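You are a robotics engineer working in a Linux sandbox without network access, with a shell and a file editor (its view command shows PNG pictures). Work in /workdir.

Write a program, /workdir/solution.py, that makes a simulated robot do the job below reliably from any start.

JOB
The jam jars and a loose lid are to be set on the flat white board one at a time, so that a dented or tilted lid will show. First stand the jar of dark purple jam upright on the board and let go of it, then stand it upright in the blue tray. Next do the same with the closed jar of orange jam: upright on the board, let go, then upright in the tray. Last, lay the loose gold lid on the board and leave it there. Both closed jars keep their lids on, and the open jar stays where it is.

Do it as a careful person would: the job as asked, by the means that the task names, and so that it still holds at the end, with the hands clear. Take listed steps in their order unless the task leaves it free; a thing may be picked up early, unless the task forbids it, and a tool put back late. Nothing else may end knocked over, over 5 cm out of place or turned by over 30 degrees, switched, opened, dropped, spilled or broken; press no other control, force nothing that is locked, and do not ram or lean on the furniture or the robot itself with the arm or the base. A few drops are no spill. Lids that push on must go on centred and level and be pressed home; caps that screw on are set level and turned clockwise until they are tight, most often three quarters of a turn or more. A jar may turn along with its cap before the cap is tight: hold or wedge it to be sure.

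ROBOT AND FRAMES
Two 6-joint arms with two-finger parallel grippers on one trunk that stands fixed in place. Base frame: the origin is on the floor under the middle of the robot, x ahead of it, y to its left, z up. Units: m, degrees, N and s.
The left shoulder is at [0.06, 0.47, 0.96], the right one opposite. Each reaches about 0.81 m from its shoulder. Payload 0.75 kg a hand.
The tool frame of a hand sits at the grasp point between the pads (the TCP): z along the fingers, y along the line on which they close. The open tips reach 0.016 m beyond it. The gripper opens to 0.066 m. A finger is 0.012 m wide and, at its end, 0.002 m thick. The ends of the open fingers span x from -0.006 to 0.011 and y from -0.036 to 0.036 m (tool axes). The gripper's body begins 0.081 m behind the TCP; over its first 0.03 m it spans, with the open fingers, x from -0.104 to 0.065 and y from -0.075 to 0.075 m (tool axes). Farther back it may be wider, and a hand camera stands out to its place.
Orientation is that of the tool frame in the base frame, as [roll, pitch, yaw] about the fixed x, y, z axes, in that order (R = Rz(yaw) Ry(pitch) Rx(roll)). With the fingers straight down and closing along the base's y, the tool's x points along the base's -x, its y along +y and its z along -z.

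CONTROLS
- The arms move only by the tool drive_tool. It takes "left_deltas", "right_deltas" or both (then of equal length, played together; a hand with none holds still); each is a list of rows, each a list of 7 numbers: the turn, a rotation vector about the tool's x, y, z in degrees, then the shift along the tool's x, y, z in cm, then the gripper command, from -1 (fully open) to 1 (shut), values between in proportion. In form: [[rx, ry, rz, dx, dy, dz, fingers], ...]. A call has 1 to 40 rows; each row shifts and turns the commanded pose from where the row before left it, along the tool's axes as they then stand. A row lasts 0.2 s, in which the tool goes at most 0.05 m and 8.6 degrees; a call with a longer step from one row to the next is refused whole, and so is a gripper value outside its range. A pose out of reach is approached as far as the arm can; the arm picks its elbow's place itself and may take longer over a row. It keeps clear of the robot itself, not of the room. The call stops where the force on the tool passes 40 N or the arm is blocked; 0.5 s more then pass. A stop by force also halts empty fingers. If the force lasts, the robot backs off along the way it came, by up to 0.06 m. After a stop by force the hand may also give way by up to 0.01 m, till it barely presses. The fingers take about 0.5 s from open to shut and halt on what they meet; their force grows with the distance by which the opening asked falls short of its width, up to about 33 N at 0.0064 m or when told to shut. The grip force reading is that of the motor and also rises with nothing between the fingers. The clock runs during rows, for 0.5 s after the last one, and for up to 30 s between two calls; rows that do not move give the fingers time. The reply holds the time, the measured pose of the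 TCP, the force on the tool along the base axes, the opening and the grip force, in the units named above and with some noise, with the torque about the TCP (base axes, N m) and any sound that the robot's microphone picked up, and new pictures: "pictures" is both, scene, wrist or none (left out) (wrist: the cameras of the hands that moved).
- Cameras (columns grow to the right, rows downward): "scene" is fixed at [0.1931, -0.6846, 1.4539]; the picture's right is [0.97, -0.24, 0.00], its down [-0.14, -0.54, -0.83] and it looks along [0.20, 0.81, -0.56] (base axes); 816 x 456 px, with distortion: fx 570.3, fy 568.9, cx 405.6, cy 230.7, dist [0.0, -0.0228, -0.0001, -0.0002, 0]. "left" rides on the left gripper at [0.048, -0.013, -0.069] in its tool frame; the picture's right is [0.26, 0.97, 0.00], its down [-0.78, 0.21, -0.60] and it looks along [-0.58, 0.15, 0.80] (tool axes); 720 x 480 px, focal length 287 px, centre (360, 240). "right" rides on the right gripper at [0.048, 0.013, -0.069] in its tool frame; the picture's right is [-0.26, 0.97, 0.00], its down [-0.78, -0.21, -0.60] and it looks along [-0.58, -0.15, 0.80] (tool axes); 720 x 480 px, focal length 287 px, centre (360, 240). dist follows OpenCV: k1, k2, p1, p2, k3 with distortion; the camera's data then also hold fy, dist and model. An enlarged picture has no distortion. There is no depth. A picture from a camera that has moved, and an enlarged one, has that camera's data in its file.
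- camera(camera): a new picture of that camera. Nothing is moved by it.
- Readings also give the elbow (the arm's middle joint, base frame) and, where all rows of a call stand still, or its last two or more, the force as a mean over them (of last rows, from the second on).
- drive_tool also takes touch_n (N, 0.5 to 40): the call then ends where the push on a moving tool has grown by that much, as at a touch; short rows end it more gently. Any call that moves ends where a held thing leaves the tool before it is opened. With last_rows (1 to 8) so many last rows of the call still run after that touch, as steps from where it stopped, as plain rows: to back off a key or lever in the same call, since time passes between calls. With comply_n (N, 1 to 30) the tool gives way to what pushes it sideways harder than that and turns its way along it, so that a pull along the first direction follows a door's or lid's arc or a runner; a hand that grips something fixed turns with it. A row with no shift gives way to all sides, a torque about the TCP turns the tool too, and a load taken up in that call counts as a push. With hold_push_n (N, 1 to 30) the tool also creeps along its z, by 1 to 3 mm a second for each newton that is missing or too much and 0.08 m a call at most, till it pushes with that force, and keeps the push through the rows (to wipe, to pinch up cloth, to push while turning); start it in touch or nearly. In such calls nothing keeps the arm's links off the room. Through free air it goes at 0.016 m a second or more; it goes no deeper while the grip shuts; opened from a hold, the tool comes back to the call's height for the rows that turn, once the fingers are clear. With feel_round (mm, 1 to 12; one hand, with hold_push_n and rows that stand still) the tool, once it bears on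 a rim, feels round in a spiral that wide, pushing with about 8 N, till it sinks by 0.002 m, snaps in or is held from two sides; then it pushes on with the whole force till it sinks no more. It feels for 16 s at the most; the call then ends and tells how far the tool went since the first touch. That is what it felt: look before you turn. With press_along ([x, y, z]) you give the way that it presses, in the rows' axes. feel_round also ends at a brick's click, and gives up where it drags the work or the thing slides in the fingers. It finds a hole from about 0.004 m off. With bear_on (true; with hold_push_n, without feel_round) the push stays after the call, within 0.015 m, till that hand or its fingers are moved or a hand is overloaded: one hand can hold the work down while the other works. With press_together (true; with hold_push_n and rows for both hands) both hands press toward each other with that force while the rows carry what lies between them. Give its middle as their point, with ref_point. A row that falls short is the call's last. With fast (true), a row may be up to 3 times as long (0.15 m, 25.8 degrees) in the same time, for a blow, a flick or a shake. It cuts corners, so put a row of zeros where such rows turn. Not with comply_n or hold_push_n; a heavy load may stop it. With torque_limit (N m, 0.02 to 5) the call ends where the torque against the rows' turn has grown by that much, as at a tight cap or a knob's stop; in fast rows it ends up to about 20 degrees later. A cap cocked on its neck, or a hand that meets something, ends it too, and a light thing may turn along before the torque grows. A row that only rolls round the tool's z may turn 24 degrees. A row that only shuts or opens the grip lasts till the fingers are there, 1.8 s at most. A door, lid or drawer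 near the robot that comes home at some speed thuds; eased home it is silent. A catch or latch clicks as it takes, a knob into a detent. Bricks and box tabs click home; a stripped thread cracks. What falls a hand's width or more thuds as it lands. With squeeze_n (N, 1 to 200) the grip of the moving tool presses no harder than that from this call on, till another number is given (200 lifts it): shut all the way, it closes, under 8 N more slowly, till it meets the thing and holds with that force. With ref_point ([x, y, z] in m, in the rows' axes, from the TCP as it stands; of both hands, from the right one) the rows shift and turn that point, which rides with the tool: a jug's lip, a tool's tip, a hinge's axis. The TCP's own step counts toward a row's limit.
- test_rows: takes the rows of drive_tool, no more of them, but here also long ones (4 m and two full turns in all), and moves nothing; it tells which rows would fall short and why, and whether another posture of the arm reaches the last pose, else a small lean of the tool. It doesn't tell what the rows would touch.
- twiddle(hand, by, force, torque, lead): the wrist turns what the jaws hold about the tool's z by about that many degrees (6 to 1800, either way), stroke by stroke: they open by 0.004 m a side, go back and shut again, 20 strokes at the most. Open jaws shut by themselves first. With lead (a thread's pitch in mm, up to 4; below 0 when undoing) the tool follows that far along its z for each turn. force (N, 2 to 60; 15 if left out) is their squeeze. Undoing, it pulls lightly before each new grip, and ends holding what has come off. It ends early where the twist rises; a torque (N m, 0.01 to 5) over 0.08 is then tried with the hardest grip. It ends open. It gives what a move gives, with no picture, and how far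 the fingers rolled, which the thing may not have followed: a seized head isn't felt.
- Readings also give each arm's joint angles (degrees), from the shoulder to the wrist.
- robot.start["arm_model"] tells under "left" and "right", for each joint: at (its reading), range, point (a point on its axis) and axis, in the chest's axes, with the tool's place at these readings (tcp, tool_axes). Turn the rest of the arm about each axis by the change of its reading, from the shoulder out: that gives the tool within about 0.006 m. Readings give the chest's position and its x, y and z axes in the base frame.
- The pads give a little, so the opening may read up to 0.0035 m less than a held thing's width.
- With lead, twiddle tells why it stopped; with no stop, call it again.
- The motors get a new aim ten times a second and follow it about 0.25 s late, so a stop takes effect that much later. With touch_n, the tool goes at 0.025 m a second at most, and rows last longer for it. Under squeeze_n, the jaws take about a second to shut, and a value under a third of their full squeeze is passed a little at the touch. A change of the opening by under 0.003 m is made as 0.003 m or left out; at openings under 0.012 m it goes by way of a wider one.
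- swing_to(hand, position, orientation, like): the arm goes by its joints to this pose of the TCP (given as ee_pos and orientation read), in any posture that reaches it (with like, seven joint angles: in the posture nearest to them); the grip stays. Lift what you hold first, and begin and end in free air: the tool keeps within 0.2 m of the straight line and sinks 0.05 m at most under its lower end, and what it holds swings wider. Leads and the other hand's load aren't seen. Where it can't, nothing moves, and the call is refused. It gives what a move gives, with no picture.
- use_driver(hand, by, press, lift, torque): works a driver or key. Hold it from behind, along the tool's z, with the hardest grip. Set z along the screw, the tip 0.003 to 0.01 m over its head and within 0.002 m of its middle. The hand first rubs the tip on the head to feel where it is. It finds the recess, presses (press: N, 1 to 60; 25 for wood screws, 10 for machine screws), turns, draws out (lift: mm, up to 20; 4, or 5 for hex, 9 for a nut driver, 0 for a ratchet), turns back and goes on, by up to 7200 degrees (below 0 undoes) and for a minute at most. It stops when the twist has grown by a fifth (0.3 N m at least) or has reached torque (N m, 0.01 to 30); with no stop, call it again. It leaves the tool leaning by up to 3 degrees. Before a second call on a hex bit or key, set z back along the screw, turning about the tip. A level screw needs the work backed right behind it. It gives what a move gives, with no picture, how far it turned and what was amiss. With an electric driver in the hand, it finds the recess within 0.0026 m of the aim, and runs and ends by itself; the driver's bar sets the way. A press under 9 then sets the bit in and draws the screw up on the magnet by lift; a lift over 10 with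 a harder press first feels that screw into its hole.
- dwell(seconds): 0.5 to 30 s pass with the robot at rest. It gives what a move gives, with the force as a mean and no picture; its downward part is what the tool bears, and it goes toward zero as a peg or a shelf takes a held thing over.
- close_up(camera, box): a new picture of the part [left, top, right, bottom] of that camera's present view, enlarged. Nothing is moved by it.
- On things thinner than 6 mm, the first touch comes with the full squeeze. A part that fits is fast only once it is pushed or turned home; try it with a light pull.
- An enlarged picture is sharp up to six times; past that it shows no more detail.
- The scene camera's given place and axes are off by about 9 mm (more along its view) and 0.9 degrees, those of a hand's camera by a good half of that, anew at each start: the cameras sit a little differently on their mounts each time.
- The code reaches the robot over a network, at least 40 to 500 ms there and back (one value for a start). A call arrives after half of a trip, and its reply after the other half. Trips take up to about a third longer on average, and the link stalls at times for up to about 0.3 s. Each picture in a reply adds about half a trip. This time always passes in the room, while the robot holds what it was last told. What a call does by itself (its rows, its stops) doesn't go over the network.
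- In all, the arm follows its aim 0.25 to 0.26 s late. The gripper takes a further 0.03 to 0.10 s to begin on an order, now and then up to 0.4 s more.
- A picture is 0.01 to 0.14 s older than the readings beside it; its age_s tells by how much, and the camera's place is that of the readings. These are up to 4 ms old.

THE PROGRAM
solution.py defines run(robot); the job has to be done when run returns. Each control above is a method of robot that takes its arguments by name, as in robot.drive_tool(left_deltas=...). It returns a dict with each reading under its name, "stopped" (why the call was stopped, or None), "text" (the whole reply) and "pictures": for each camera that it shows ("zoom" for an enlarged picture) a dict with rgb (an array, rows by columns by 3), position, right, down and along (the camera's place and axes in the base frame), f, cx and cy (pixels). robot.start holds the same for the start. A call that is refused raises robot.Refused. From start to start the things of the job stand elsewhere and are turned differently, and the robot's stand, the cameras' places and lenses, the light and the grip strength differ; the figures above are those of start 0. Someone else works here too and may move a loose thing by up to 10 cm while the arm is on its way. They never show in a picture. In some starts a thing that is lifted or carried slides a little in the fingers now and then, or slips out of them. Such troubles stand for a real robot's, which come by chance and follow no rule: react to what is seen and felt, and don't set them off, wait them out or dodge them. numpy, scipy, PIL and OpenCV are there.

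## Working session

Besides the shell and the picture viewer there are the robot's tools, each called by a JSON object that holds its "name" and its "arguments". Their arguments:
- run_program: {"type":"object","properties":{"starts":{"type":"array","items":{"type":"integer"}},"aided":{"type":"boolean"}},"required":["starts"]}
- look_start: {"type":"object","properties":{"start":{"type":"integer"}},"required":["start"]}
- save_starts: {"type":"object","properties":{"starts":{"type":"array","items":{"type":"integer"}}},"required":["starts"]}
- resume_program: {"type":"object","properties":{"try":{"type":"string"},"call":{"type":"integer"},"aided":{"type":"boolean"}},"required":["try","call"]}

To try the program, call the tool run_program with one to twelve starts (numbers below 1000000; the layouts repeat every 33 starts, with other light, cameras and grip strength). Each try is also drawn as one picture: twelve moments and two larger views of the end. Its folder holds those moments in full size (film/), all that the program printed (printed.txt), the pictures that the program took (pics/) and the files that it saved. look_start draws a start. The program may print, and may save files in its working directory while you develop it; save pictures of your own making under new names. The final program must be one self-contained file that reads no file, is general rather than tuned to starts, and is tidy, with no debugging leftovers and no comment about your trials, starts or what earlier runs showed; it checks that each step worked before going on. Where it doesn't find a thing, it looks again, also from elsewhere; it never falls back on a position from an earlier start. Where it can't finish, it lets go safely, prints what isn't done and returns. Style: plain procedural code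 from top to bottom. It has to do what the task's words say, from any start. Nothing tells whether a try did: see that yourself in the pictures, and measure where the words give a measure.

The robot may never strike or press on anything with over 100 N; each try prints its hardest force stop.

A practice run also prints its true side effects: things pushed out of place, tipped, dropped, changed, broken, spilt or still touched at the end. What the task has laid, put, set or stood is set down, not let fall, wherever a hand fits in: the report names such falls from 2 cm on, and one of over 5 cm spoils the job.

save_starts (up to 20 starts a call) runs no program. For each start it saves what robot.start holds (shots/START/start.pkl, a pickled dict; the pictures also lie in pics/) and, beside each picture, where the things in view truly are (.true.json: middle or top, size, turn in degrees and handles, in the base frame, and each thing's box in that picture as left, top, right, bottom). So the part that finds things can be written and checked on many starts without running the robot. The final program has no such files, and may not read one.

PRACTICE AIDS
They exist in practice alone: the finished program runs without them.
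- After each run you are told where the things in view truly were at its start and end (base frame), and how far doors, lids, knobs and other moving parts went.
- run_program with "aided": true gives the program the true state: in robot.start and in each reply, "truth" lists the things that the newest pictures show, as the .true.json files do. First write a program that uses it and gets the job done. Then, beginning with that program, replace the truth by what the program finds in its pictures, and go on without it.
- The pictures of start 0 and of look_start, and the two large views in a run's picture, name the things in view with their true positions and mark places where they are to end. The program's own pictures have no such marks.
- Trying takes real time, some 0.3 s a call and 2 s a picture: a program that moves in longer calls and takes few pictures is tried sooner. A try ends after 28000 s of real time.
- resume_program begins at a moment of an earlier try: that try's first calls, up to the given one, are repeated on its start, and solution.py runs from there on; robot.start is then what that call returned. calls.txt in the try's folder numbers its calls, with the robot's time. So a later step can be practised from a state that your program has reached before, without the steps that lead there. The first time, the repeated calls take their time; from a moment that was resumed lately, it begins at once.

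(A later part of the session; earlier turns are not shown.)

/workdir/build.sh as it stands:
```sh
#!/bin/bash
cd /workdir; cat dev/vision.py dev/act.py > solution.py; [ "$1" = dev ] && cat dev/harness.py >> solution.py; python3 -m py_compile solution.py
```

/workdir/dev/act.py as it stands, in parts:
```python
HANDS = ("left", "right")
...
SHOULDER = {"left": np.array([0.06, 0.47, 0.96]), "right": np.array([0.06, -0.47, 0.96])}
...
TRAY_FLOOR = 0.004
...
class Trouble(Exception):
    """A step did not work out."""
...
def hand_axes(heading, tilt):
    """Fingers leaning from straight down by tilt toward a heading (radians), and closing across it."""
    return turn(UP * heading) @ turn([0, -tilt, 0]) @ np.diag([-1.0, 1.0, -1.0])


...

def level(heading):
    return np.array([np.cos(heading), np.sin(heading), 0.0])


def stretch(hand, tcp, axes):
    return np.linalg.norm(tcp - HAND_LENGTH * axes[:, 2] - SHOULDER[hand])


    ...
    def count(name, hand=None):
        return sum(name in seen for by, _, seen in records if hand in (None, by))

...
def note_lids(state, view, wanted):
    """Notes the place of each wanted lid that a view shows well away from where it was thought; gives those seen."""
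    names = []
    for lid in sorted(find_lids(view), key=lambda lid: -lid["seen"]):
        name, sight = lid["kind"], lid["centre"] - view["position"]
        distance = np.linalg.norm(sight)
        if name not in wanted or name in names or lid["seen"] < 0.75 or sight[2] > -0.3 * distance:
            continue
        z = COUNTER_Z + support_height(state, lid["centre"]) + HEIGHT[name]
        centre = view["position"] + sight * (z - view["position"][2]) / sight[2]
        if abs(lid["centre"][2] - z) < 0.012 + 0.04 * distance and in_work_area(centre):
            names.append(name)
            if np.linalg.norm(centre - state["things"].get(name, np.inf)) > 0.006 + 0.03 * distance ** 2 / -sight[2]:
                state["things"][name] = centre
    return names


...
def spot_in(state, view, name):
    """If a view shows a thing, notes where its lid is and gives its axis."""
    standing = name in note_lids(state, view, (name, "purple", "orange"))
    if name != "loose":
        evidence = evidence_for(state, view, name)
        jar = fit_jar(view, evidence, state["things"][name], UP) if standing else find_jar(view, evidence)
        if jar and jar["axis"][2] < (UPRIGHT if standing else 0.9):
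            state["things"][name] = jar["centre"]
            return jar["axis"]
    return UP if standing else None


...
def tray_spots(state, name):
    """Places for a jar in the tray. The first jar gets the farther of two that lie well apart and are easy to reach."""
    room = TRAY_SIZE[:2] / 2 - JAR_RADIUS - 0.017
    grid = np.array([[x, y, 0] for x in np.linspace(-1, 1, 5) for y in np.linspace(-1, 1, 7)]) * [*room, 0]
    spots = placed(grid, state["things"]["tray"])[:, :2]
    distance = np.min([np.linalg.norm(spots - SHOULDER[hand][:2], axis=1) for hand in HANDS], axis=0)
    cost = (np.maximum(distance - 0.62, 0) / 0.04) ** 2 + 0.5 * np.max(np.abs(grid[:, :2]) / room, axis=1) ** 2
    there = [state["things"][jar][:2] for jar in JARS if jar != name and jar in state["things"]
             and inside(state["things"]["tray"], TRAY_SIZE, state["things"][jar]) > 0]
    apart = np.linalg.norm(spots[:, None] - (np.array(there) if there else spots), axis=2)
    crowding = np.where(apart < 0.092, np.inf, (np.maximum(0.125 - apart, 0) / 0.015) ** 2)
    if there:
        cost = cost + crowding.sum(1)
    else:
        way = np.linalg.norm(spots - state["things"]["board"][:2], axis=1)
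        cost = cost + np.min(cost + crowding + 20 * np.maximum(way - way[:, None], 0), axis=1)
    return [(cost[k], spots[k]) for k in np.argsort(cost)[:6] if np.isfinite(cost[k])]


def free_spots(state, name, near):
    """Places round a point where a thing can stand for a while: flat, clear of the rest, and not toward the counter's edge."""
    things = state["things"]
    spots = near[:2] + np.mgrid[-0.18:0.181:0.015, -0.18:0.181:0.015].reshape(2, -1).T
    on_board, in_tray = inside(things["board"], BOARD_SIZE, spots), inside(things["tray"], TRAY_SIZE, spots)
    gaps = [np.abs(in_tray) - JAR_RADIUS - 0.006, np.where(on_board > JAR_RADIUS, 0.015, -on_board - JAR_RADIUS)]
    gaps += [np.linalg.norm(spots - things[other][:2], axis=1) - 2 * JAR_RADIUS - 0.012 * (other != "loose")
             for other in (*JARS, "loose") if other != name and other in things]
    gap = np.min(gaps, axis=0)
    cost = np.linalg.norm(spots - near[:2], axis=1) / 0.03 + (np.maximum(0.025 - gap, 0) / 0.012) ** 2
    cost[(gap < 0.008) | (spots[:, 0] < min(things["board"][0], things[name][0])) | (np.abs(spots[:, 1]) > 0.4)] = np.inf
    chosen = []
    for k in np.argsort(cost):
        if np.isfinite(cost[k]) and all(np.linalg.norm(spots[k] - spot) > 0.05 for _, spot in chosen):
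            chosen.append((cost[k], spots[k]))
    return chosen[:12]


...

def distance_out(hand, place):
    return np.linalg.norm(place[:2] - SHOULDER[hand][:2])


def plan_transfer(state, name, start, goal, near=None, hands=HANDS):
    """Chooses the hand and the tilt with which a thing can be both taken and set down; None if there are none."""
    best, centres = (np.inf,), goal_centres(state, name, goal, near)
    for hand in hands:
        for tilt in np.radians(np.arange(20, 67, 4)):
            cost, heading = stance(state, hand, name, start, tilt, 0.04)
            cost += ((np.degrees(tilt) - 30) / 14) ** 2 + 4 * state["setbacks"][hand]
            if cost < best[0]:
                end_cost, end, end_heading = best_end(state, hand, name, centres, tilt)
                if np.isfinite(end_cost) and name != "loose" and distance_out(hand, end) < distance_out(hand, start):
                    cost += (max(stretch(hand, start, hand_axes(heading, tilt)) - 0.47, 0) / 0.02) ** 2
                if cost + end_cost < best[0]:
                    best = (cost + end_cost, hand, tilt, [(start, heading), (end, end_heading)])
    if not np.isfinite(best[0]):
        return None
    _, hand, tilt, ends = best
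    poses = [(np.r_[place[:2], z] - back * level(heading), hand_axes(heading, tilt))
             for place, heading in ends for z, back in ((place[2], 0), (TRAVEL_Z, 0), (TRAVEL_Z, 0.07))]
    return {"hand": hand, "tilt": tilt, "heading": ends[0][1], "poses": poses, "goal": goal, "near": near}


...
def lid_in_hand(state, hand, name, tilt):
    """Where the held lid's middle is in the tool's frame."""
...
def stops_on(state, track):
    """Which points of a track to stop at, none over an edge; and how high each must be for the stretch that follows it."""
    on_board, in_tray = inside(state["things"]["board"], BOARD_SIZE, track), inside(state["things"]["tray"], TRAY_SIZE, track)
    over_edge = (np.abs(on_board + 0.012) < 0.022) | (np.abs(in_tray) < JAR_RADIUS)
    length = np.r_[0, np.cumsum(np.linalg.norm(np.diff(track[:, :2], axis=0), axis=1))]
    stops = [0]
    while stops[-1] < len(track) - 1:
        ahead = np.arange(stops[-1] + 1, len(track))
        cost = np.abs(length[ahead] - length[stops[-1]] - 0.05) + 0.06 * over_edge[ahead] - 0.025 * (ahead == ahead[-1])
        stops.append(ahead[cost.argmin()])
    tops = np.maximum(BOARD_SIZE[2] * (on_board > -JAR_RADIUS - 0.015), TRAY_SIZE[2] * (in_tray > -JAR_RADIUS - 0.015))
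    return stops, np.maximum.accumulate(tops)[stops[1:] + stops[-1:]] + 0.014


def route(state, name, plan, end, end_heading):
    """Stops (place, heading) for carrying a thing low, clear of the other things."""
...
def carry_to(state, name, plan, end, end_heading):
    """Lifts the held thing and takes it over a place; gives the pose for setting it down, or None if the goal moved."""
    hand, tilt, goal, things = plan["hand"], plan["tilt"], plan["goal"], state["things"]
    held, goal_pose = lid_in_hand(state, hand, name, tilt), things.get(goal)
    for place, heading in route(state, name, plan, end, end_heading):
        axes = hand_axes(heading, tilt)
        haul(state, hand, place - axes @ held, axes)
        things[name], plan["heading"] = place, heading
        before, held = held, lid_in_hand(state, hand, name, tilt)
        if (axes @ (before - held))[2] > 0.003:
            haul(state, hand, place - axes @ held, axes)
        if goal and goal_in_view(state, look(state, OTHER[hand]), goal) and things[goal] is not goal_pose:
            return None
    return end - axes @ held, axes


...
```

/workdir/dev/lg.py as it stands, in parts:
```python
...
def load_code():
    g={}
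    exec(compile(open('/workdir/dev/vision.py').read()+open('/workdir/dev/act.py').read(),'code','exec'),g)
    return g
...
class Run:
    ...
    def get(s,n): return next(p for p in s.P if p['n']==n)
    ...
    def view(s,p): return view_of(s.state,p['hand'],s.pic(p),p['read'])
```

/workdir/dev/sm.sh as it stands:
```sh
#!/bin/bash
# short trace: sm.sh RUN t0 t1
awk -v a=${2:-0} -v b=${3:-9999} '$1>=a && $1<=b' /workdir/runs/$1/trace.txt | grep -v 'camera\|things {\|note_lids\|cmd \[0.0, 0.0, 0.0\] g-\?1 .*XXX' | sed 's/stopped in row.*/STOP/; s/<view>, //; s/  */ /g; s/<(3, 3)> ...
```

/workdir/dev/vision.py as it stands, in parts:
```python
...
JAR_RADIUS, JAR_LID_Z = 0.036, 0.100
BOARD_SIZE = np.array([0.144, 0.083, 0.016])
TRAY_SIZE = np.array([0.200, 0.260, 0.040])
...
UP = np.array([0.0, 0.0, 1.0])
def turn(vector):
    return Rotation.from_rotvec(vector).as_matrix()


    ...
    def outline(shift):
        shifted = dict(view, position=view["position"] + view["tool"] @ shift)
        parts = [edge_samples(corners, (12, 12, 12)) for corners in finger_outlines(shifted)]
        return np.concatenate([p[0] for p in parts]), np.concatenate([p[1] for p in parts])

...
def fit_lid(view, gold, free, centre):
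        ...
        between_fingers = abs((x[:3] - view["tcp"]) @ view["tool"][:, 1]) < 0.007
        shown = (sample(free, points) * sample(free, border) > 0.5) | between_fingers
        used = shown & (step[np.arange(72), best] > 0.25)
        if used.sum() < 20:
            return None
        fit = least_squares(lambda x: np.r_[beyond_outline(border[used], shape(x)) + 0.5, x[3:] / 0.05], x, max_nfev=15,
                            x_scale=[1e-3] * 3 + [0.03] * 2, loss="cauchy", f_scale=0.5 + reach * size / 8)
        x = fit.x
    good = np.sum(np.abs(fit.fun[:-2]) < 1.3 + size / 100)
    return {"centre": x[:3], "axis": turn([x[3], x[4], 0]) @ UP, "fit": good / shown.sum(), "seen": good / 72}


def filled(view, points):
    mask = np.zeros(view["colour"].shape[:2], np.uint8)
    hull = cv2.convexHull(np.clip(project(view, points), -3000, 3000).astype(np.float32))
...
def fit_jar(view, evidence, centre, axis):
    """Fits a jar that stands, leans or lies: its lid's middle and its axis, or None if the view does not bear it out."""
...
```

```bash
cd /workdir && python3 dev/plans.py > /tmp/plans_before.txt; python3 - <<'E'
import re
p='dev/act.py'; s=open(p).read()
def rep(a,b,n=1):
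    global s
    assert s.count(a)==n,(a,s.count(a))
    s=s.replace(a,b)
# 5: tray spots judged for a hand that can also lift from the board
rep('''    distance = np.min([np.linalg.norm(spots - SHOULDER[hand][:2], axis=1) for hand in HANDS], axis=0)
    cost = (np.maximum(distance - 0.62, 0) / 0.04) ** 2 + 0.5 * np.max(np.abs(grid[:, :2]) / room, axis=1) ** 2
''','''    cost = np.min([(np.maximum(distance_out(hand, spots) - 0.62, 0) / 0.04) ** 2
                   + (max(distance_out(hand, state["things"]["board"]) - 0.62, 0) / 0.02) ** 2 for hand in HANDS], axis=0)
    cost += 0.5 * np.max(np.abs(grid[:, :2]) / room, axis=1) ** 2
''')
rep('''def distance_out(hand, place):
    return np.linalg.norm(place[:2] - SHOULDER[hand][:2])


''','')
rep('''def level(heading):''','''def distance_out(hand, places):
    return np.linalg.norm(places[..., :2] - SHOULDER[hand][:2], axis=-1)


def level(heading):''')
rep('''                if np.isfinite(end_cost) and name != "loose" and distance_out(hand, end) < distance_out(hand, start):
                    cost += (max(stretch(hand, start, hand_axes(heading, tilt)) - 0.47, 0) / 0.02) ** 2
''','''                if np.isfinite(end_cost) and name != "loose":
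                    outward = distance_out(hand, end) - distance_out(hand, start)
                    rise = 2 if goal == "tray" else 1
                    far = max(stretch(hand, start, hand_axes(heading, tilt)) - 0.47, 0)
                    cost += (rise * far / 0.02) ** 2 * np.interp(outward, (0.05, 0.1), (1, 0))
''')
open(p,'w').write(s)
E
python3 dev/plans.py > /tmp/plans_after.txt
short(){ sed -E 's/ [0-9]+\^[0-9,^]+//g' $1; }
paste -d'\n' <(short /tmp/plans_before.txt) <(short /tmp/plans_after.txt) | uniq | cut -c1-170
```

```text
0 l28 332/32,-0>486/40,0 | l32 471/36,-0>507/38,0 | r40 446/23,-0>516/32,0 | l40 441/25,-0>508/30,0 | r28 338/18,-0>531/38,0
1 l28 353/32,0>451/38,0 | l44 391/16,0>520/27,-0 | r44 371/13,-0>513/27,0 | l52 367/5,14>514/17,0 | r28 338/18,-0>542/40,0
2 l28 408/34,0>491/41,-0 | l52 408/8,13>526/18,0 | r56 389/-2,14>535/16,-0 | r64 519/4,15>543/7,-14 | r44 324/-3,-12>550/25,0
2 l28 408/34,0>491/41,-0 | l52 408/8,13>526/18,0 | r56 389/-2,14>535/16,-0 | l64 426/5,43>551/8,14 | r44 324/-3,-12>550/25,0
3 l28 348/32,0>444/38,-0 | l44 384/16,-0>517/27,-0 | r44 403/15,-0>518/28,0 | l52 360/5,14>520/18,0 | r32 323/12,-0>533/35,0
4 l28 361/32,0>403/36,0 | l40 358/20,-0>501/29,0 | r56 469/6,-14>522/14,-0 | l48 333/10,14>516/22,12 | l40 549/28,-0>321/5,11
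5 l32 396/29,-0>493/37,0 | l40 463/27,-0>509/30,-0 | r28 375/33,-0>462/39,0 | r44 402/17,0>516/26,-0 | r28 274/14,0>426/27,0
6 l28 485/39,-0>447/38,-0 | l44 387/16,-0>520/27,0 | l52 497/14,-0>363/5,14 | l52 363/5,14>514/17,12 | r40 365/6,10>546/29,0
7 l28 395/33,0>402/36,-0 | l28 402/36,-0>503/41,-0 | r56 428/2,-14>519/14,0 | l44 342/14,0>516/27,11 | l40 549/28,-0>320/5,11
8 l28 387/33,0>490/41,-0 | l32 474/36,-0>493/36,-0 | r28 364/32,-0>475/40,0 | r44 415/18,0>511/26,-0 | r28 274/14,0>440/28,0
9 l28 346/32,0>460/39,0 | l44 400/17,0>517/27,-0 | r40 399/20,-0>502/30,-0 | l44 400/17,0>514/26,-0 | r32 326/13,-9>502/31,0
10 l28 383/33,-0>443/38,-0 | l40 398/22,-0>509/30,-0 | r36 376/24,0>507/35,-0 | r44 477/23,-0>506/25,0 | r28 302/16,-0>506/35,-0
11 l28 368/33,0>477/40,0 | l48 403/12,-0>512/21,0 | l48 494/19,-0>403/12,-0 | l48 403/12,-0>518/22,0 | r44 352/-1,-12>559/27,0
12 l28 354/32,-0>394/36,-0 | l44 334/14,0>514/26,0 | l32 484/35,-0>379/31,0 | l44 334/14,0>508/26,11 | l40 549/28,-0>311/4,11
13 l28 315/32,-0>437/37,-0 | l32 422/33,-0>509/38,0 | r44 400/15,0>515/27,0 | l44 377/16,-0>511/26,11 | r32 354/14,-0>530/34,0
14 l28 415/34,-0>420/37,0 | l36 390/27,0>501/33,-0 | l48 493/18,0>350/10,13 | l52 336/4,14>523/19,12 | r36 342/9,-10>541/32,-0
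15 l28 291/33,0>421/37,-0 | l36 391/27,-0>504/34,0 | l36 490/32,-0>391/27,-0 | l44 361/15,-0>522/27,0 | r32 323/13,9>530/34,-0
16 l40 358/18,0>503/30,0 | l56 453/6,14>525/13,0 | r32 429/31,-0>509/39,-0 | l48 474/18,0>507/21,-0 | r28 353/19,-0>492/34,-0
17 l28 349/32,-0>462/39,0 | l28 462/39,0>503/41,0 | r36 419/26,0>508/35,0 | l44 402/17,-0>520/27,11 | r28 338/18,-0>507/35,0
18 l28 431/35,-0>451/38,-0 | l48 381/11,13>520/22,0 | r56 404/-0,14>512/12,0 | r60 505/7,14>539/10,-0 | r36 351/10,9>553/34,0
18 l28 431/35,-0>451/38,-0 | l48 381/11,13>520/22,0 | r56 404/-0,14>512/12,0 | l64 385/3,44>540/6,14 | r36 351/10,9>553/34,0
19 l28 440/36,-0>433/37,-0 | l40 387/22,-0>516/31,0 | r44 405/15,0>512/27,-0 | l40 387/22,-0>516/31,0 | r32 354/14,-0>527/34,-0
19.033212900161743
18.915427207946777
```

```bash
cd /workdir && W=260 dev/sm.sh 011_start18 355 400 | grep -v "cmd \[0.0,0.0,0.0\]" | head -50
```

```text
356.3 #277 r cmd [1.4,-1.6,7.2] g1 at [0.3954,0.1032,0.9715] F [14.2,19.5,-9.7] q [34,76,51,19] gap 0.06 13.1 
357.3 nearest_lid ([0.3901,0.1166,0.9649],0.0250) -> {centre:[0.3902,0.1165,0.9654],axis:[0.0073,0.0119,0.9999],fit:0.8611,seen:0.8611,kind:None}
357.3 lid_in_hand (,right,orange,1.0472) -> [-0.0026,-0.0,0.0094]
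357.3 goal_in_view (,tray) -> True
362.0 #281 r cmd [41.8,-30.3,2.9] g1 at [0.4349,0.0789,0.993] F [4.8,4.8,0.8] q [32,77,51,16] gap 0.0563 0.1 STOP
362.0 !! carry_to Trouble('the right hand lost what it held')
362.0 !! deliver Trouble('the right hand lost what it held')
362.0 >> recover (,orange,{hand:right,tilt:1.0472,heading:1.2647,goal:tray,near:None})
362.0 recover -> False
362.0 TRUTH blu [0.622,0.135,0.895] t0 ; mel [0.387,0.107,0.847] t0 ; har [0.656,0.056,0.859] t0 ; apr [0.412,0.1,0.907] t0 ; lid [0.44,-0.22,0.847] t0 ; lid [0.412,0.1,0.955] t0 ; lid [0.622,0.135,0.943] t0 ; apr [0.603,-0.238,0.891] t0
362.0 >> let_go (,right)
365.3 #283 r cmd [0.6,1.5,43.0] g-1 at [0.4363,0.0782,1.0134] F [-1.0,-1.0,-8.3] q [31,74,39,19] gap 0.066 0.0 
366.9 #284 r cmd [-20.4,-48.9,22.1] g-1 at [0.4149,0.0343,1.0463] F [13.6,15.6,0.4] q [20,87,49,18] gap 0.066 0.1 
366.9 let_go -> None
366.9 >> search (,orange)
368.0 fit_jar (<(480,720,6)>,[0.4287,0.1301,0.9421],[0.2588,0.0,0.9659]) -> {centre:[0.4168,0.1074,0.9545],axis:[0.0162,0.1674,0.9858],score:0.3058,jam:-0.0002}
368.0 fit_jar (<(480,720,6)>,[0.4287,0.13,0.9422],[0.2432,0.0885,0.9659]) -> {centre:[0.4167,0.1073,0.9546],axis:[0.016,0.1751,0.9844],score:0.3050,jam:-0.0002}
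368.0 find_jar (<(480,720,6)>) -> None
368.0 spot_in (,orange) -> None
368.0 fit_jar (<(480,720,6)>,[0.4416,0.0761,0.9353],[0.604,-0.2198,0.766]) -> {centre:[0.4298,0.0763,0.9383],axis:[0.4266,-0.2812,0.8596],score:0.1802,jam:0.0000}
368.0 fit_jar (<(480,720,6)>,[0.4417,0.076,0.9351],[0.4924,-0.4132,0.766]) -> {centre:[0.4183,0.0887,0.9466],axis:[0.2576,-0.1516,0.9543],score:0.1679,jam:0.0000}
368.0 find_jar (<(480,720,6)>) -> None
368.0 spot_in (,orange) -> None
373.7 #288 r cmd [-160.5,-181.3,288.1] g-1 at [0.2683,-0.308,1.1924] F [-0.1,0.8,-10.1] q [-19,84,-4,106] gap 0.066 0.0 
374.7 #289 r cmd [-0.1,17.6,-8.9] g-1 at [0.2669,-0.2968,1.1907] F [-6.3,-7.4,-14.0] q [-16,82,-3,108] gap 0.066 0.0 
376.6 #290 l cmd [-133.2,40.3,17.2] g-1 at [0.2442,0.2689,1.168] F [6.4,-5.7,8.9] q [-35,106,-3,75] gap 0.066 0.1 
377.6 fit_jar (<(480,720,6)>,[0.3899,0.116,0.969],[0.0,0.0,1.0]) -> {centre:[0.4205,0.0918,0.9413],axis:[0.0173,-0.0113,0.9998],score:0.5177,jam:0.1563}
377.6 spot_in (,orange) -> [0.0,0.0,1.0]
377.6 search -> [0.0,0.0,1.0]
377.6 TRUTH blu [0.622,0.135,0.895] t0 ; mel [0.387,0.107,0.847] t0 ; har [0.656,0.056,0.859] t0 ; apr [0.412,0.1,0.907] t0 ; lid [0.44,-0.22,0.847] t0 ; lid [0.412,0.1,0.955] t0
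377.6 plan_transfer (,orange,[0.3899,0.116,0.969],tray) -> {hand:right,tilt:1.0472,heading:1.2675,goal:tray,near:None}
377.6 >> watch_goal (,{hand:right,tilt:1.0472,heading:1.2675,goal:tray,near:None})
380.6 #293 l cmd [142.2,-6.7,4.2] g-1 at [0.3763,0.2466,1.1597] F [-9.0,6.9,-9.1] q [-19,101,-3,57] gap 0.066 0.1 
381.7 goal_in_view (,tray) -> True
381.7 watch_goal -> None
381.7 plan_transfer (,orange,[0.3899,0.116,0.969],tray) -> {hand:right,tilt:1.0472,heading:1.2675,goal:tray,near:None}
381.7 plan_transfer (,orange,[0.3899,0.116,0.969],tray) -> {hand:right,tilt:1.0472,heading:1.2675,goal:tray,near:None}
381.7 >> grasp (,orange,{hand:right,tilt:1.0472,heading:1.2675,goal:tray,near:None})
386.6 #296 r cmd [-80.4,357.9,-50.6] g-1 at [0.3578,0.044,1.0255] F [-11.0,-12.1,-1.3] q [18,89,44,25] gap 0.066 0.0 
387.7 #297 r cmd [15.0,-13.1,28.5] g-1 at [0.3768,0.04,1.0389] F [12.2,15.7,0.9] q [18,90,53,22] gap 0.066 0.1 
388.7 nearest_lid ([0.3899,0.116,0.969],0.0300) -> None
388.7 !! grasp Trouble('the orange lid is not where it was')
388.7 >> recover (,orange,{hand:right,tilt:1.0472,heading:1.2675,goal:tray,near:None})
388.7 recover -> False
388.7 TRUTH blu [0.622,0.135,0.895] t0 ; mel [0.387,0.107,0.847] t0 ; har [0.656,0.056,0.859] t0 ; apr [0.412,0.1,0.907] t0 ; lid [0.44,-0.22,0.847] t0 ; lid [0.412,0.1,0.955] t0 ; lid [0.622,0.135,0.943] t0 ; apr [0.603,-0.238,0.891] t0
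388.7 >> let_go (,right)
388.7 let_go -> None
388.7 >> search (,orange)
388.7 fit_jar (<(480,720,6)>,[0.4117,0.0979,0.955],[0.0,0.0,1.0]) -> {centre:[0.4138,0.1015,0.9528],axis:[0.0125,-0.0206,0.9997],score:0.5085,jam:0.0490}
388.7 spot_in (,orange) -> [0.0,0.0,1.0]
```

```bash
cd /workdir && W=200 dev/sm.sh 011_start18 400 490 | grep -v "cmd \[0.0,0.0,0.0\]" | grep -v "goal_in_view\|TRUTH" | head -70
```

```text
400.2 #306 l cmd [-6.1,-14.1,-5.8] g-1 at [0.3269,0.0936,1.0442] F [-1.2,3.9,1.3] q [5,110,-74,60] gap 0.066 0.1 
401.2 #307 l cmd [0.1,1.9,-24.2] g-1 at [0.3266,0.0922,1.0235] F [0.4,-3.7,6.0] q [7,112,-76,59] gap 0.066 0.1 
402.2 nearest_lid ([0.4117,0.0979,0.955],0.0300) -> {centre:[0.409,0.1003,0.953],axis:[-0.007,-0.0069,1.0],fit:1.0000,seen:1.0000,kind:orange}
405.3 #310 l cmd [36.8,1.1,-50.7] g-1 at [0.363,0.0917,0.973] F [0.5,-3.1,5.8] q [14,113,-84,53] gap 0.066 0.0 
406.4 #311 l cmd [-1.1,1.6,0.2] g-1 at [0.3624,0.0929,0.9705] F [-0.2,-5.6,1.7] q [14,113,-83,52] gap 0.066 0.0 
407.4 nearest_lid ([0.409,0.1003,0.953],0.0150) -> {centre:[0.4092,0.1003,0.9535],axis:[0.026,0.0021,0.9997],fit:0.9722,seen:0.9722,kind:orange}
409.6 #314 l cmd [18.9,-5.3,-8.4] g-1 at [0.3799,0.0928,0.9588] F [-6.1,12.2,1.8] q [16,112,-86,50] gap 0.066 0.0 
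410.6 #315 l cmd [-2.1,-1.6,1.9] g-1 at [0.3795,0.0911,0.9596] F [-4.6,14.1,0.1] q [16,111,-85,50] gap 0.066 0.2 
411.7 nearest_lid ([0.4092,0.1003,0.9535],0.0150) -> {centre:[0.4091,0.1001,0.9541],axis:[0.0125,0.0007,0.9999],fit:0.8889,seen:0.8889,kind:orange}
414.0 #318 l cmd [13.8,-2.3,-4.5] g-1 at [0.3908,0.0882,0.9559] F [-7.0,12.3,1.0] q [18,110,-87,49] gap 0.066 0.1 
415.0 nearest_lid ([0.4091,0.1001,0.9541],0.0150) -> {centre:[0.4142,0.0994,0.9557],axis:[-0.0319,-0.0083,0.9995],fit:0.7917,seen:0.7917,kind:orange}
417.0 #321 l cmd [5.6,-0.1,1.7] g-1 at [0.3968,0.0877,0.958] F [-7.5,12.4,1.3] q [18,109,-87,49] gap 0.066 0.0 
418.0 nearest_lid ([0.4142,0.0994,0.9557],0.0150) -> {centre:[0.4081,0.1008,0.9545],axis:[-0.0018,0.002,1.0],fit:0.8750,seen:0.8750,kind:None}
420.0 #324 l cmd [-8.6,6.2,-0.5] g-1 at [0.3921,0.0905,0.9518] F [5.9,-9.4,-1.6] q [18,110,-86,49] gap 0.066 0.0 
421.2 #325 l cmd [-1.2,-0.9,8.9] g-1 at [0.3898,0.0905,0.9539] F [5.2,-8.4,-5.4] q [18,110,-86,49] gap 0.066 0.1 
422.2 nearest_lid ([0.4081,0.1008,0.9545],0.0150) -> {centre:[0.4094,0.1005,0.9561],axis:[-0.0493,-0.0016,0.9988],fit:0.9444,seen:0.9444,kind:None}
424.3 #328 l cmd [3.7,-3.3,7.2] g-1 at [0.3914,0.0889,0.9589] F [-1.3,-0.2,-9.1] q [17,110,-87,49] gap 0.066 0.1 
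425.3 nearest_lid ([0.4094,0.1005,0.9561],0.0150) -> {centre:[0.4083,0.1005,0.9545],axis:[0.0081,0.0032,1.0],fit:0.8472,seen:0.8472,kind:None}
427.3 #331 l cmd [-0.9,1.1,-6.4] g-1 at [0.3914,0.0891,0.9594] F [1.4,-0.1,-3.2] q [17,110,-86,49] gap 0.066 0.0 
428.3 #332 l cmd [-1.2,0.6,-7.5] g-1 at [0.3915,0.0885,0.9601] F [3.1,-4.6,1.8] q [17,110,-87,49] gap 0.066 0.1 
429.4 nearest_lid ([0.4083,0.1005,0.9545],0.0150) -> {centre:[0.408,0.1006,0.954],axis:[0.0169,0.0038,0.9998],fit:0.8611,seen:0.8611,kind:orange}
431.3 #335 l cmd [-1.3,2.3,-7.4] g-1 at [0.3913,0.0894,0.9582] F [2.7,-3.1,4.4] q [17,110,-86,49] gap 0.066 0.1 
432.3 #336 l cmd [-0.6,0.2,-2.1] g-1 at [0.3905,0.0903,0.9553] F [3.4,-1.6,6.0] q [18,111,-87,49] gap 0.066 0.0 
433.4 nearest_lid ([0.408,0.1006,0.954],0.0150) -> {centre:[0.4093,0.1006,0.9557],axis:[-0.0486,-0.0014,0.9988],fit:0.9444,seen:0.9444,kind:None}
436.1 grasp -> None
436.1 >> deliver (,orange,{hand:left,tilt:1.1170,heading:-0.1154,goal:tray,near:None})
436.1 >> carry_to (,orange,{hand:left,tilt:1.1170,heading:-0.1154,goal:tray,near:None},[0.6048,0.0113,0.943],-0.4903)
436.1 nearest_lid ([0.4071,0.1015,0.9518],0.0250) -> {centre:[0.4085,0.1014,0.9553],axis:[-0.0565,0.0073,0.9984],fit:0.9444,seen:0.9444,kind:None}
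436.1 lid_in_hand (,left,orange,1.1170) -> [-0.0063,0.0,0.0103]
438.6 #341 l cmd [2.9,-4.9,31.4] g1 at [0.3885,0.0905,0.9553] F [-1.1,1.2,-14.4] q [17,110,-84,50] gap 0.0601 12.9 
439.8 #342 l cmd [2.3,-0.8,13.5] g1 at [0.3903,0.0893,0.9675] F [0.5,-4.5,-13.2] q [16,110,-85,49] gap 0.0601 13.4 
440.8 nearest_lid ([0.4081,0.0999,0.9657],0.0250) -> {centre:[0.4098,0.1005,0.9688],axis:[-0.0495,0.0196,0.9986],fit:0.9444,seen:0.9444,kind:None}
440.8 lid_in_hand (,left,orange,1.1170) -> [-0.0061,0.0,0.0106]
443.9 #346 l cmd [32.8,-15.3,-12.8] g1 at [0.4234,0.0751,0.9756] F [-9.6,14.6,-4.5] q [18,105,-86,44] gap 0.0601 13.5 
445.1 nearest_lid ([0.4415,0.0854,0.9728],0.0250) -> {centre:[0.444,0.0858,0.9756],axis:[-0.0516,0.0289,0.9982],fit:0.9167,seen:0.9167,kind:None}
445.1 lid_in_hand (,left,orange,1.1170) -> [-0.0062,0.0,0.0114]
448.5 #350 l cmd [48.7,-26.0,16.1] g1 at [0.4728,0.0516,0.9906] F [-11.6,15.3,-5.1] q [22,95,-82,34] gap 0.0601 13.6 
449.5 nearest_lid ([0.491,0.0612,0.9876],0.0250) -> {centre:[0.4915,0.0613,0.9905],axis:[-0.0344,0.0287,0.999],fit:0.9583,seen:0.9583,kind:None}
449.5 lid_in_hand (,left,orange,1.1170) -> [-0.0054,0.0,0.0096]
452.4 #354 l cmd [22.3,-8.4,2.9] g1 at [0.495,0.0431,0.9925] F [-13.3,15.3,-4.8] q [25,90,-80,31] gap 0.0601 13.2 
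453.5 nearest_lid ([0.5132,0.0529,0.9897],0.0250) -> {centre:[0.5136,0.0529,0.9926],axis:[-0.0356,0.0255,0.999],fit:0.9444,seen:0.9444,kind:None}
453.5 lid_in_hand (,left,orange,1.1170) -> [-0.0053,0.0,0.0096]
459.4 #358 l cmd [88.1,-48.1,-0.5] g1 at [0.5879,0.0031,0.9905] F [-16.8,18.7,-2.1] q [40,64,-46,19] gap 0.0598 13.2 
460.8 #359 l cmd [-3.4,1.2,5.4] g1 at [0.5903,0.004,0.9917] F [8.8,-10.1,-2.6] q [40,64,-51,19] gap 0.0598 13.0 
461.8 nearest_lid ([0.6066,0.0116,0.987],0.0250) -> {centre:[0.6067,0.0112,0.9895],axis:[-0.0377,0.0198,0.9991],fit:0.9444,seen:0.9444,kind:None}
461.8 lid_in_hand (,left,orange,1.1170) -> [-0.005,-0.0,0.0096]
461.8 carry_to -> ([0.5953,0.0164,0.9427],)
461.8 >> lower (,left,[0.5953,0.0164,0.9427],)
464.9 #363 l cmd [-1.7,-0.4,-13.8] g1 at [0.5886,0.0046,0.9844] F [5.9,-6.6,-1.4] q [40,66,-58,17] gap 0.0598 13.3 
466.8 #364 l cmd [-1.0,-1.1,-18.7] g1 at [0.5866,0.0026,0.9712] F [-2.2,2.4,0.4] q [41,66,-57,16] gap 0.0598 13.6 
468.4 #365 l cmd [1.5,1.7,-9.8] g1 at [0.5882,0.0036,0.9642] F [2.9,-3.9,0.3] q [42,67,-64,16] gap 0.0598 12.9 
469.8 #366 l cmd [-1.4,-0.2,-8.2] g1 at [0.5862,0.0026,0.955] F [2.3,-4.7,1.3] q [42,68,-66,15] gap 0.0598 12.9 
471.1 #367 l cmd [0.3,0.9,-4.7] g1 at [0.5853,0.0036,0.9459] F [-8.8,11.7,1.8] q [43,68,-65,15] gap 0.0598 12.8 
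472.1 #368 l cmd [-0.9,-0.6,-3.9] g1 at [0.5871,0.0041,0.9468] F [1.9,-3.4,0.2] q [43,68,-70,15] gap 0.0598 12.3 
473.2 #369 l cmd [-0.7,-0.6,-2.9] g1 at [0.5866,0.0034,0.9453] F [-2.6,2.6,1.7] q [43,68,-70,14] gap 0.0598 12.5 
474.2 #370 l cmd [1.4,0.5,-0.6] g1 at [0.5868,0.0039,0.9453] F [-7.1,9.9,3.8] q [43,68,-70,15] gap 0.0598 13.1 
475.3 #371 l cmd [0.2,-0.2,-2.3] g1 at [0.5873,0.0039,0.9454] F [-6.7,11.4,5.0] q [43,68,-70,15] gap 0.0598 13.5 
476.3 #372 l cmd [0.0,-0.0,6.1] g1 at [0.5872,0.0036,0.9457] F [-5.7,9.8,2.1] q [43,68,-67,15] gap 0.0598 13.3 
476.3 lower -> 0.0025
476.3 deliver -> None
476.3 >> let_go (,left)
479.6 #374 l cmd [1.0,-1.2,46.8] g-1 at [0.5866,0.003,0.9677] F [-1.1,3.0,-8.1] q [42,66,-53,18] gap 0.066 0.1 
481.2 #375 l cmd [-47.8,23.4,20.6] g-1 at [0.5421,0.0261,1.0] F [13.3,-15.7,-3.7] q [30,81,-72,16] gap 0.066 0.1 
481.2 let_go -> None
482.3 nearest_lid ([0.6048,0.0113,0.9455],0.0400) -> {centre:[0.6057,0.0104,0.9437],axis:[0.0017,-0.0051,1.0],fit:1.0000,seen:1.0000,kind:orange}
482.3 stands_on (,left,orange,tray) -> True
482.3 transfer -> None
482.3 >> transfer (,loose,board)
482.3 plan_transfer (,loose,[0.4397,-0.2223,0.8465],board) -> {hand:right,tilt:0.6283,heading:0.7876,goal:board,near:None}
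482.3 >> watch_goal (,{hand:right,tilt:0.6283,heading:0.7876,goal:board,near:None})
```

```bash
cd /workdir && python3 - <<'E'
def edit(p,pairs):
    s=open(p).read()
    for a,b in pairs:
        assert s.count(a)==1,(a,s.count(a))
        s=s.replace(a,b)
    open(p,'w').write(s)
edit('dev/vision.py',[('''    good = np.sum(np.abs(fit.fun[:-2]) < 1.3 + size / 100)
    return {"centre": x[:3], "axis": turn([x[3], x[4], 0]) @ UP, "fit": good / shown.sum(), "seen": good / 72}
''','''    good = np.sum(np.abs(fit.fun[:-2]) < 1.3 + size / 100)
    axis, sight = turn([x[3], x[4], 0]) @ UP, x[:3] - view["position"]
    # An axis mirrored about the line of sight gives nearly the same outline.
    mirrored = 2 * sight * (axis @ sight) / (sight @ sight) - axis
    return {"centre": x[:3], "axis": max(axis, mirrored, key=lambda a: a[2]), "fit": good / shown.sum(), "seen": good / 72}
''')])
edit('dev/act.py',[
('''    """Notes the place of each wanted lid that a view shows well away from where it was thought; gives those seen."""
    names = []
''','''    """Gives the places of the wanted lids that a view shows, and notes those well away from where they were thought."""
    seen = {}
'''),
('''name not in wanted or name in names or''','''name not in wanted or name in seen or'''),
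('''            names.append(name)
''','''            seen[name] = centre
'''),
('''                state["things"][name] = centre
    return names
''','''                state["things"][name] = centre
    return seen
'''),
('''    standing = name in note_lids(state, view, (name, "purple", "orange"))
''','''    place = note_lids(state, view, (name, "purple", "orange")).get(name)
    standing = place is not None
    if standing:
        state["things"][name] = place
'''),
('''fit_jar(view, evidence, state["things"][name], UP) if standing''','''fit_jar(view, evidence, place, UP) if standing'''),
('''np.where(on_board > JAR_RADIUS, 0.015,''','''np.where(on_board > 0.026, 0.015,'''),
('''    tops = np.maximum(BOARD_SIZE[2] * (on_board > -JAR_RADIUS - 0.015), TRAY_SIZE[2] * (in_tray > -JAR_RADIUS - 0.015))
''','''    tray_top = np.where(in_tray < JAR_RADIUS + 0.01, TRAY_SIZE[2], TRAY_FLOOR)
    tops = np.maximum(BOARD_SIZE[2] * (on_board > -JAR_RADIUS - 0.015), tray_top * (in_tray > -JAR_RADIUS - 0.015))
'''),
('''    held, goal_pose = lid_in_hand(state, hand, name, tilt), things.get(goal)
    for place, heading in route(state, name, plan, end, end_heading):
''','''    held = gripped = lid_in_hand(state, hand, name, tilt)
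    goal_pose = things.get(goal)
    for place, heading in route(state, name, plan, end, end_heading):
        if goal and np.linalg.norm(held - gripped) > 0.008 and np.linalg.norm((things[name] - end)[:2]) > 0.06:
            raise Trouble(f"the {name} lid has slid in the fingers")
'''),
])
E
python3 dev/plans.py > /tmp/plans_after2.txt; diff <(head -20 /tmp/plans_after.txt) <(head -20 /tmp/plans_after2.txt) | cut -c1-330 | head; (python3 dev/mock.py 0 2 18 4:spurple 5:sorange 7:mpurple 9:gboard 11:gtray & python3 dev/mock.py 3:tpurple:1 6:torange:2 8:sloose 10:mloose 12:morange 13:oboard 14:otray; wait) | cut -c1-330
```

```text
3 tpurple l put p>B0 l SLIP p>c54 TIP[0.41, 0.2]@119 <the purple lid slipped out of the fingers> l put p>c0 l put p>T-0 r put o>B-0 l put o>T0 r put l>B-0 <Done.> | calls 309 maxq 85  5s
6 torange l put p>B0 l put p>T0 l SLIP o>B15 TIP[0.38, 0.17]@94 <the left hand lost what it held> l put o>B0 l put o>T0 r put l>B-0 <Done.> | calls 256 maxq 86  4s
8 sloose l put p>B-0 l put p>T0 r put o>B-0 r put o>T-0 r SLIP l>c14 <the right hand lost what it held> r put l>B-0 <Done.> | calls 249 maxq 59  4s
10 mloose l put p>B0 l put p>T0 r put o>B-0 r put o>T0 MOVED loose <the loose lid is not where it was> r put l>B0 <Done.> | calls 244 maxq 59  4s
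12 morange l put p>B0 l put p>T-0 MOVED orange <the orange lid is not where it was> l put o>B0 l put o>T0 l put l>B-0 <Done.> | calls 271 maxq 88  4s
13 oboard MOVED board l put p>B0 l put p>T0 l put o>B0 l put o>T0 r put l>B-0 <Done.> | calls 244 maxq 62  3s
14 otray MOVED tray l put p>B-0 l put p>T0 l put o>B-0 l put o>T0 r put l>B-0 <Done.> | calls 241 maxq 90  3s
0  l put p>B-0 l put p>T0 r put o>B0 l put o>T0 r put l>B0 <Done.> | calls 218 maxq 57  3s
2  l put p>B0 l put p>T0 r put o>B0 l put o>T-0 r put l>B-0 <Done.> | calls 240 maxq 122  4s
18  l put p>B0 l put p>T0 r put o>B0 l put o>T-0 r put l>B-0 <Done.> | calls 231 maxq 121  4s
4 spurple l SLIP p>B15 <the left hand lost what it held> l put p>B0 l put p>T0 r put o>B-0 l put o>T0 l put l>B-0 <Done.> | calls 287 maxq 84  4s
5 sorange l put p>B-0 l put p>T0 r SLIP o>B14 <the right hand lost what it held> l put o>B-0 r put o>T0 r put l>B-0 <Done.> | calls 242 maxq 59  4s
7 mpurple MOVED purple <the purple lid is not where it was> l put p>B0 l put p>T0 r put o>B0 l put o>T0 l put l>B-0 <Done.> | calls 263 maxq 96  3s
9 gboard l MOVED board put p>B0 l put p>T0 r put o>B-0 l put o>T0 r put l>B0 <Done.> | calls 228 maxq 59  4s
11 gtray l put p>B-0 l MOVED tray put p>T-0 l put o>B0 l put o>T-0 r put l>B0 <Done.> | calls 246 maxq 118  3s
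```

```bash
cd /workdir && ./build.sh dev && cp dev/act.py dev/act_012.py && cp dev/vision.py dev/vision_012.py && python3 -c "
import pickle;a=pickle.load(open('shots/0/start.pkl','rb'))['arm_model']['left'];print(a['range'])"; df -h /workdir | tail -1
```

```text
[[-175.0, 175.0], [-104.0, 70.0], [0.0, 0.0], [2.0, 178.0], [-175.0, 175.0], [-105.0, 126.0], [-175.0, 175.0]]
/dev/vda        252G  3.8G   78G   5% /
```

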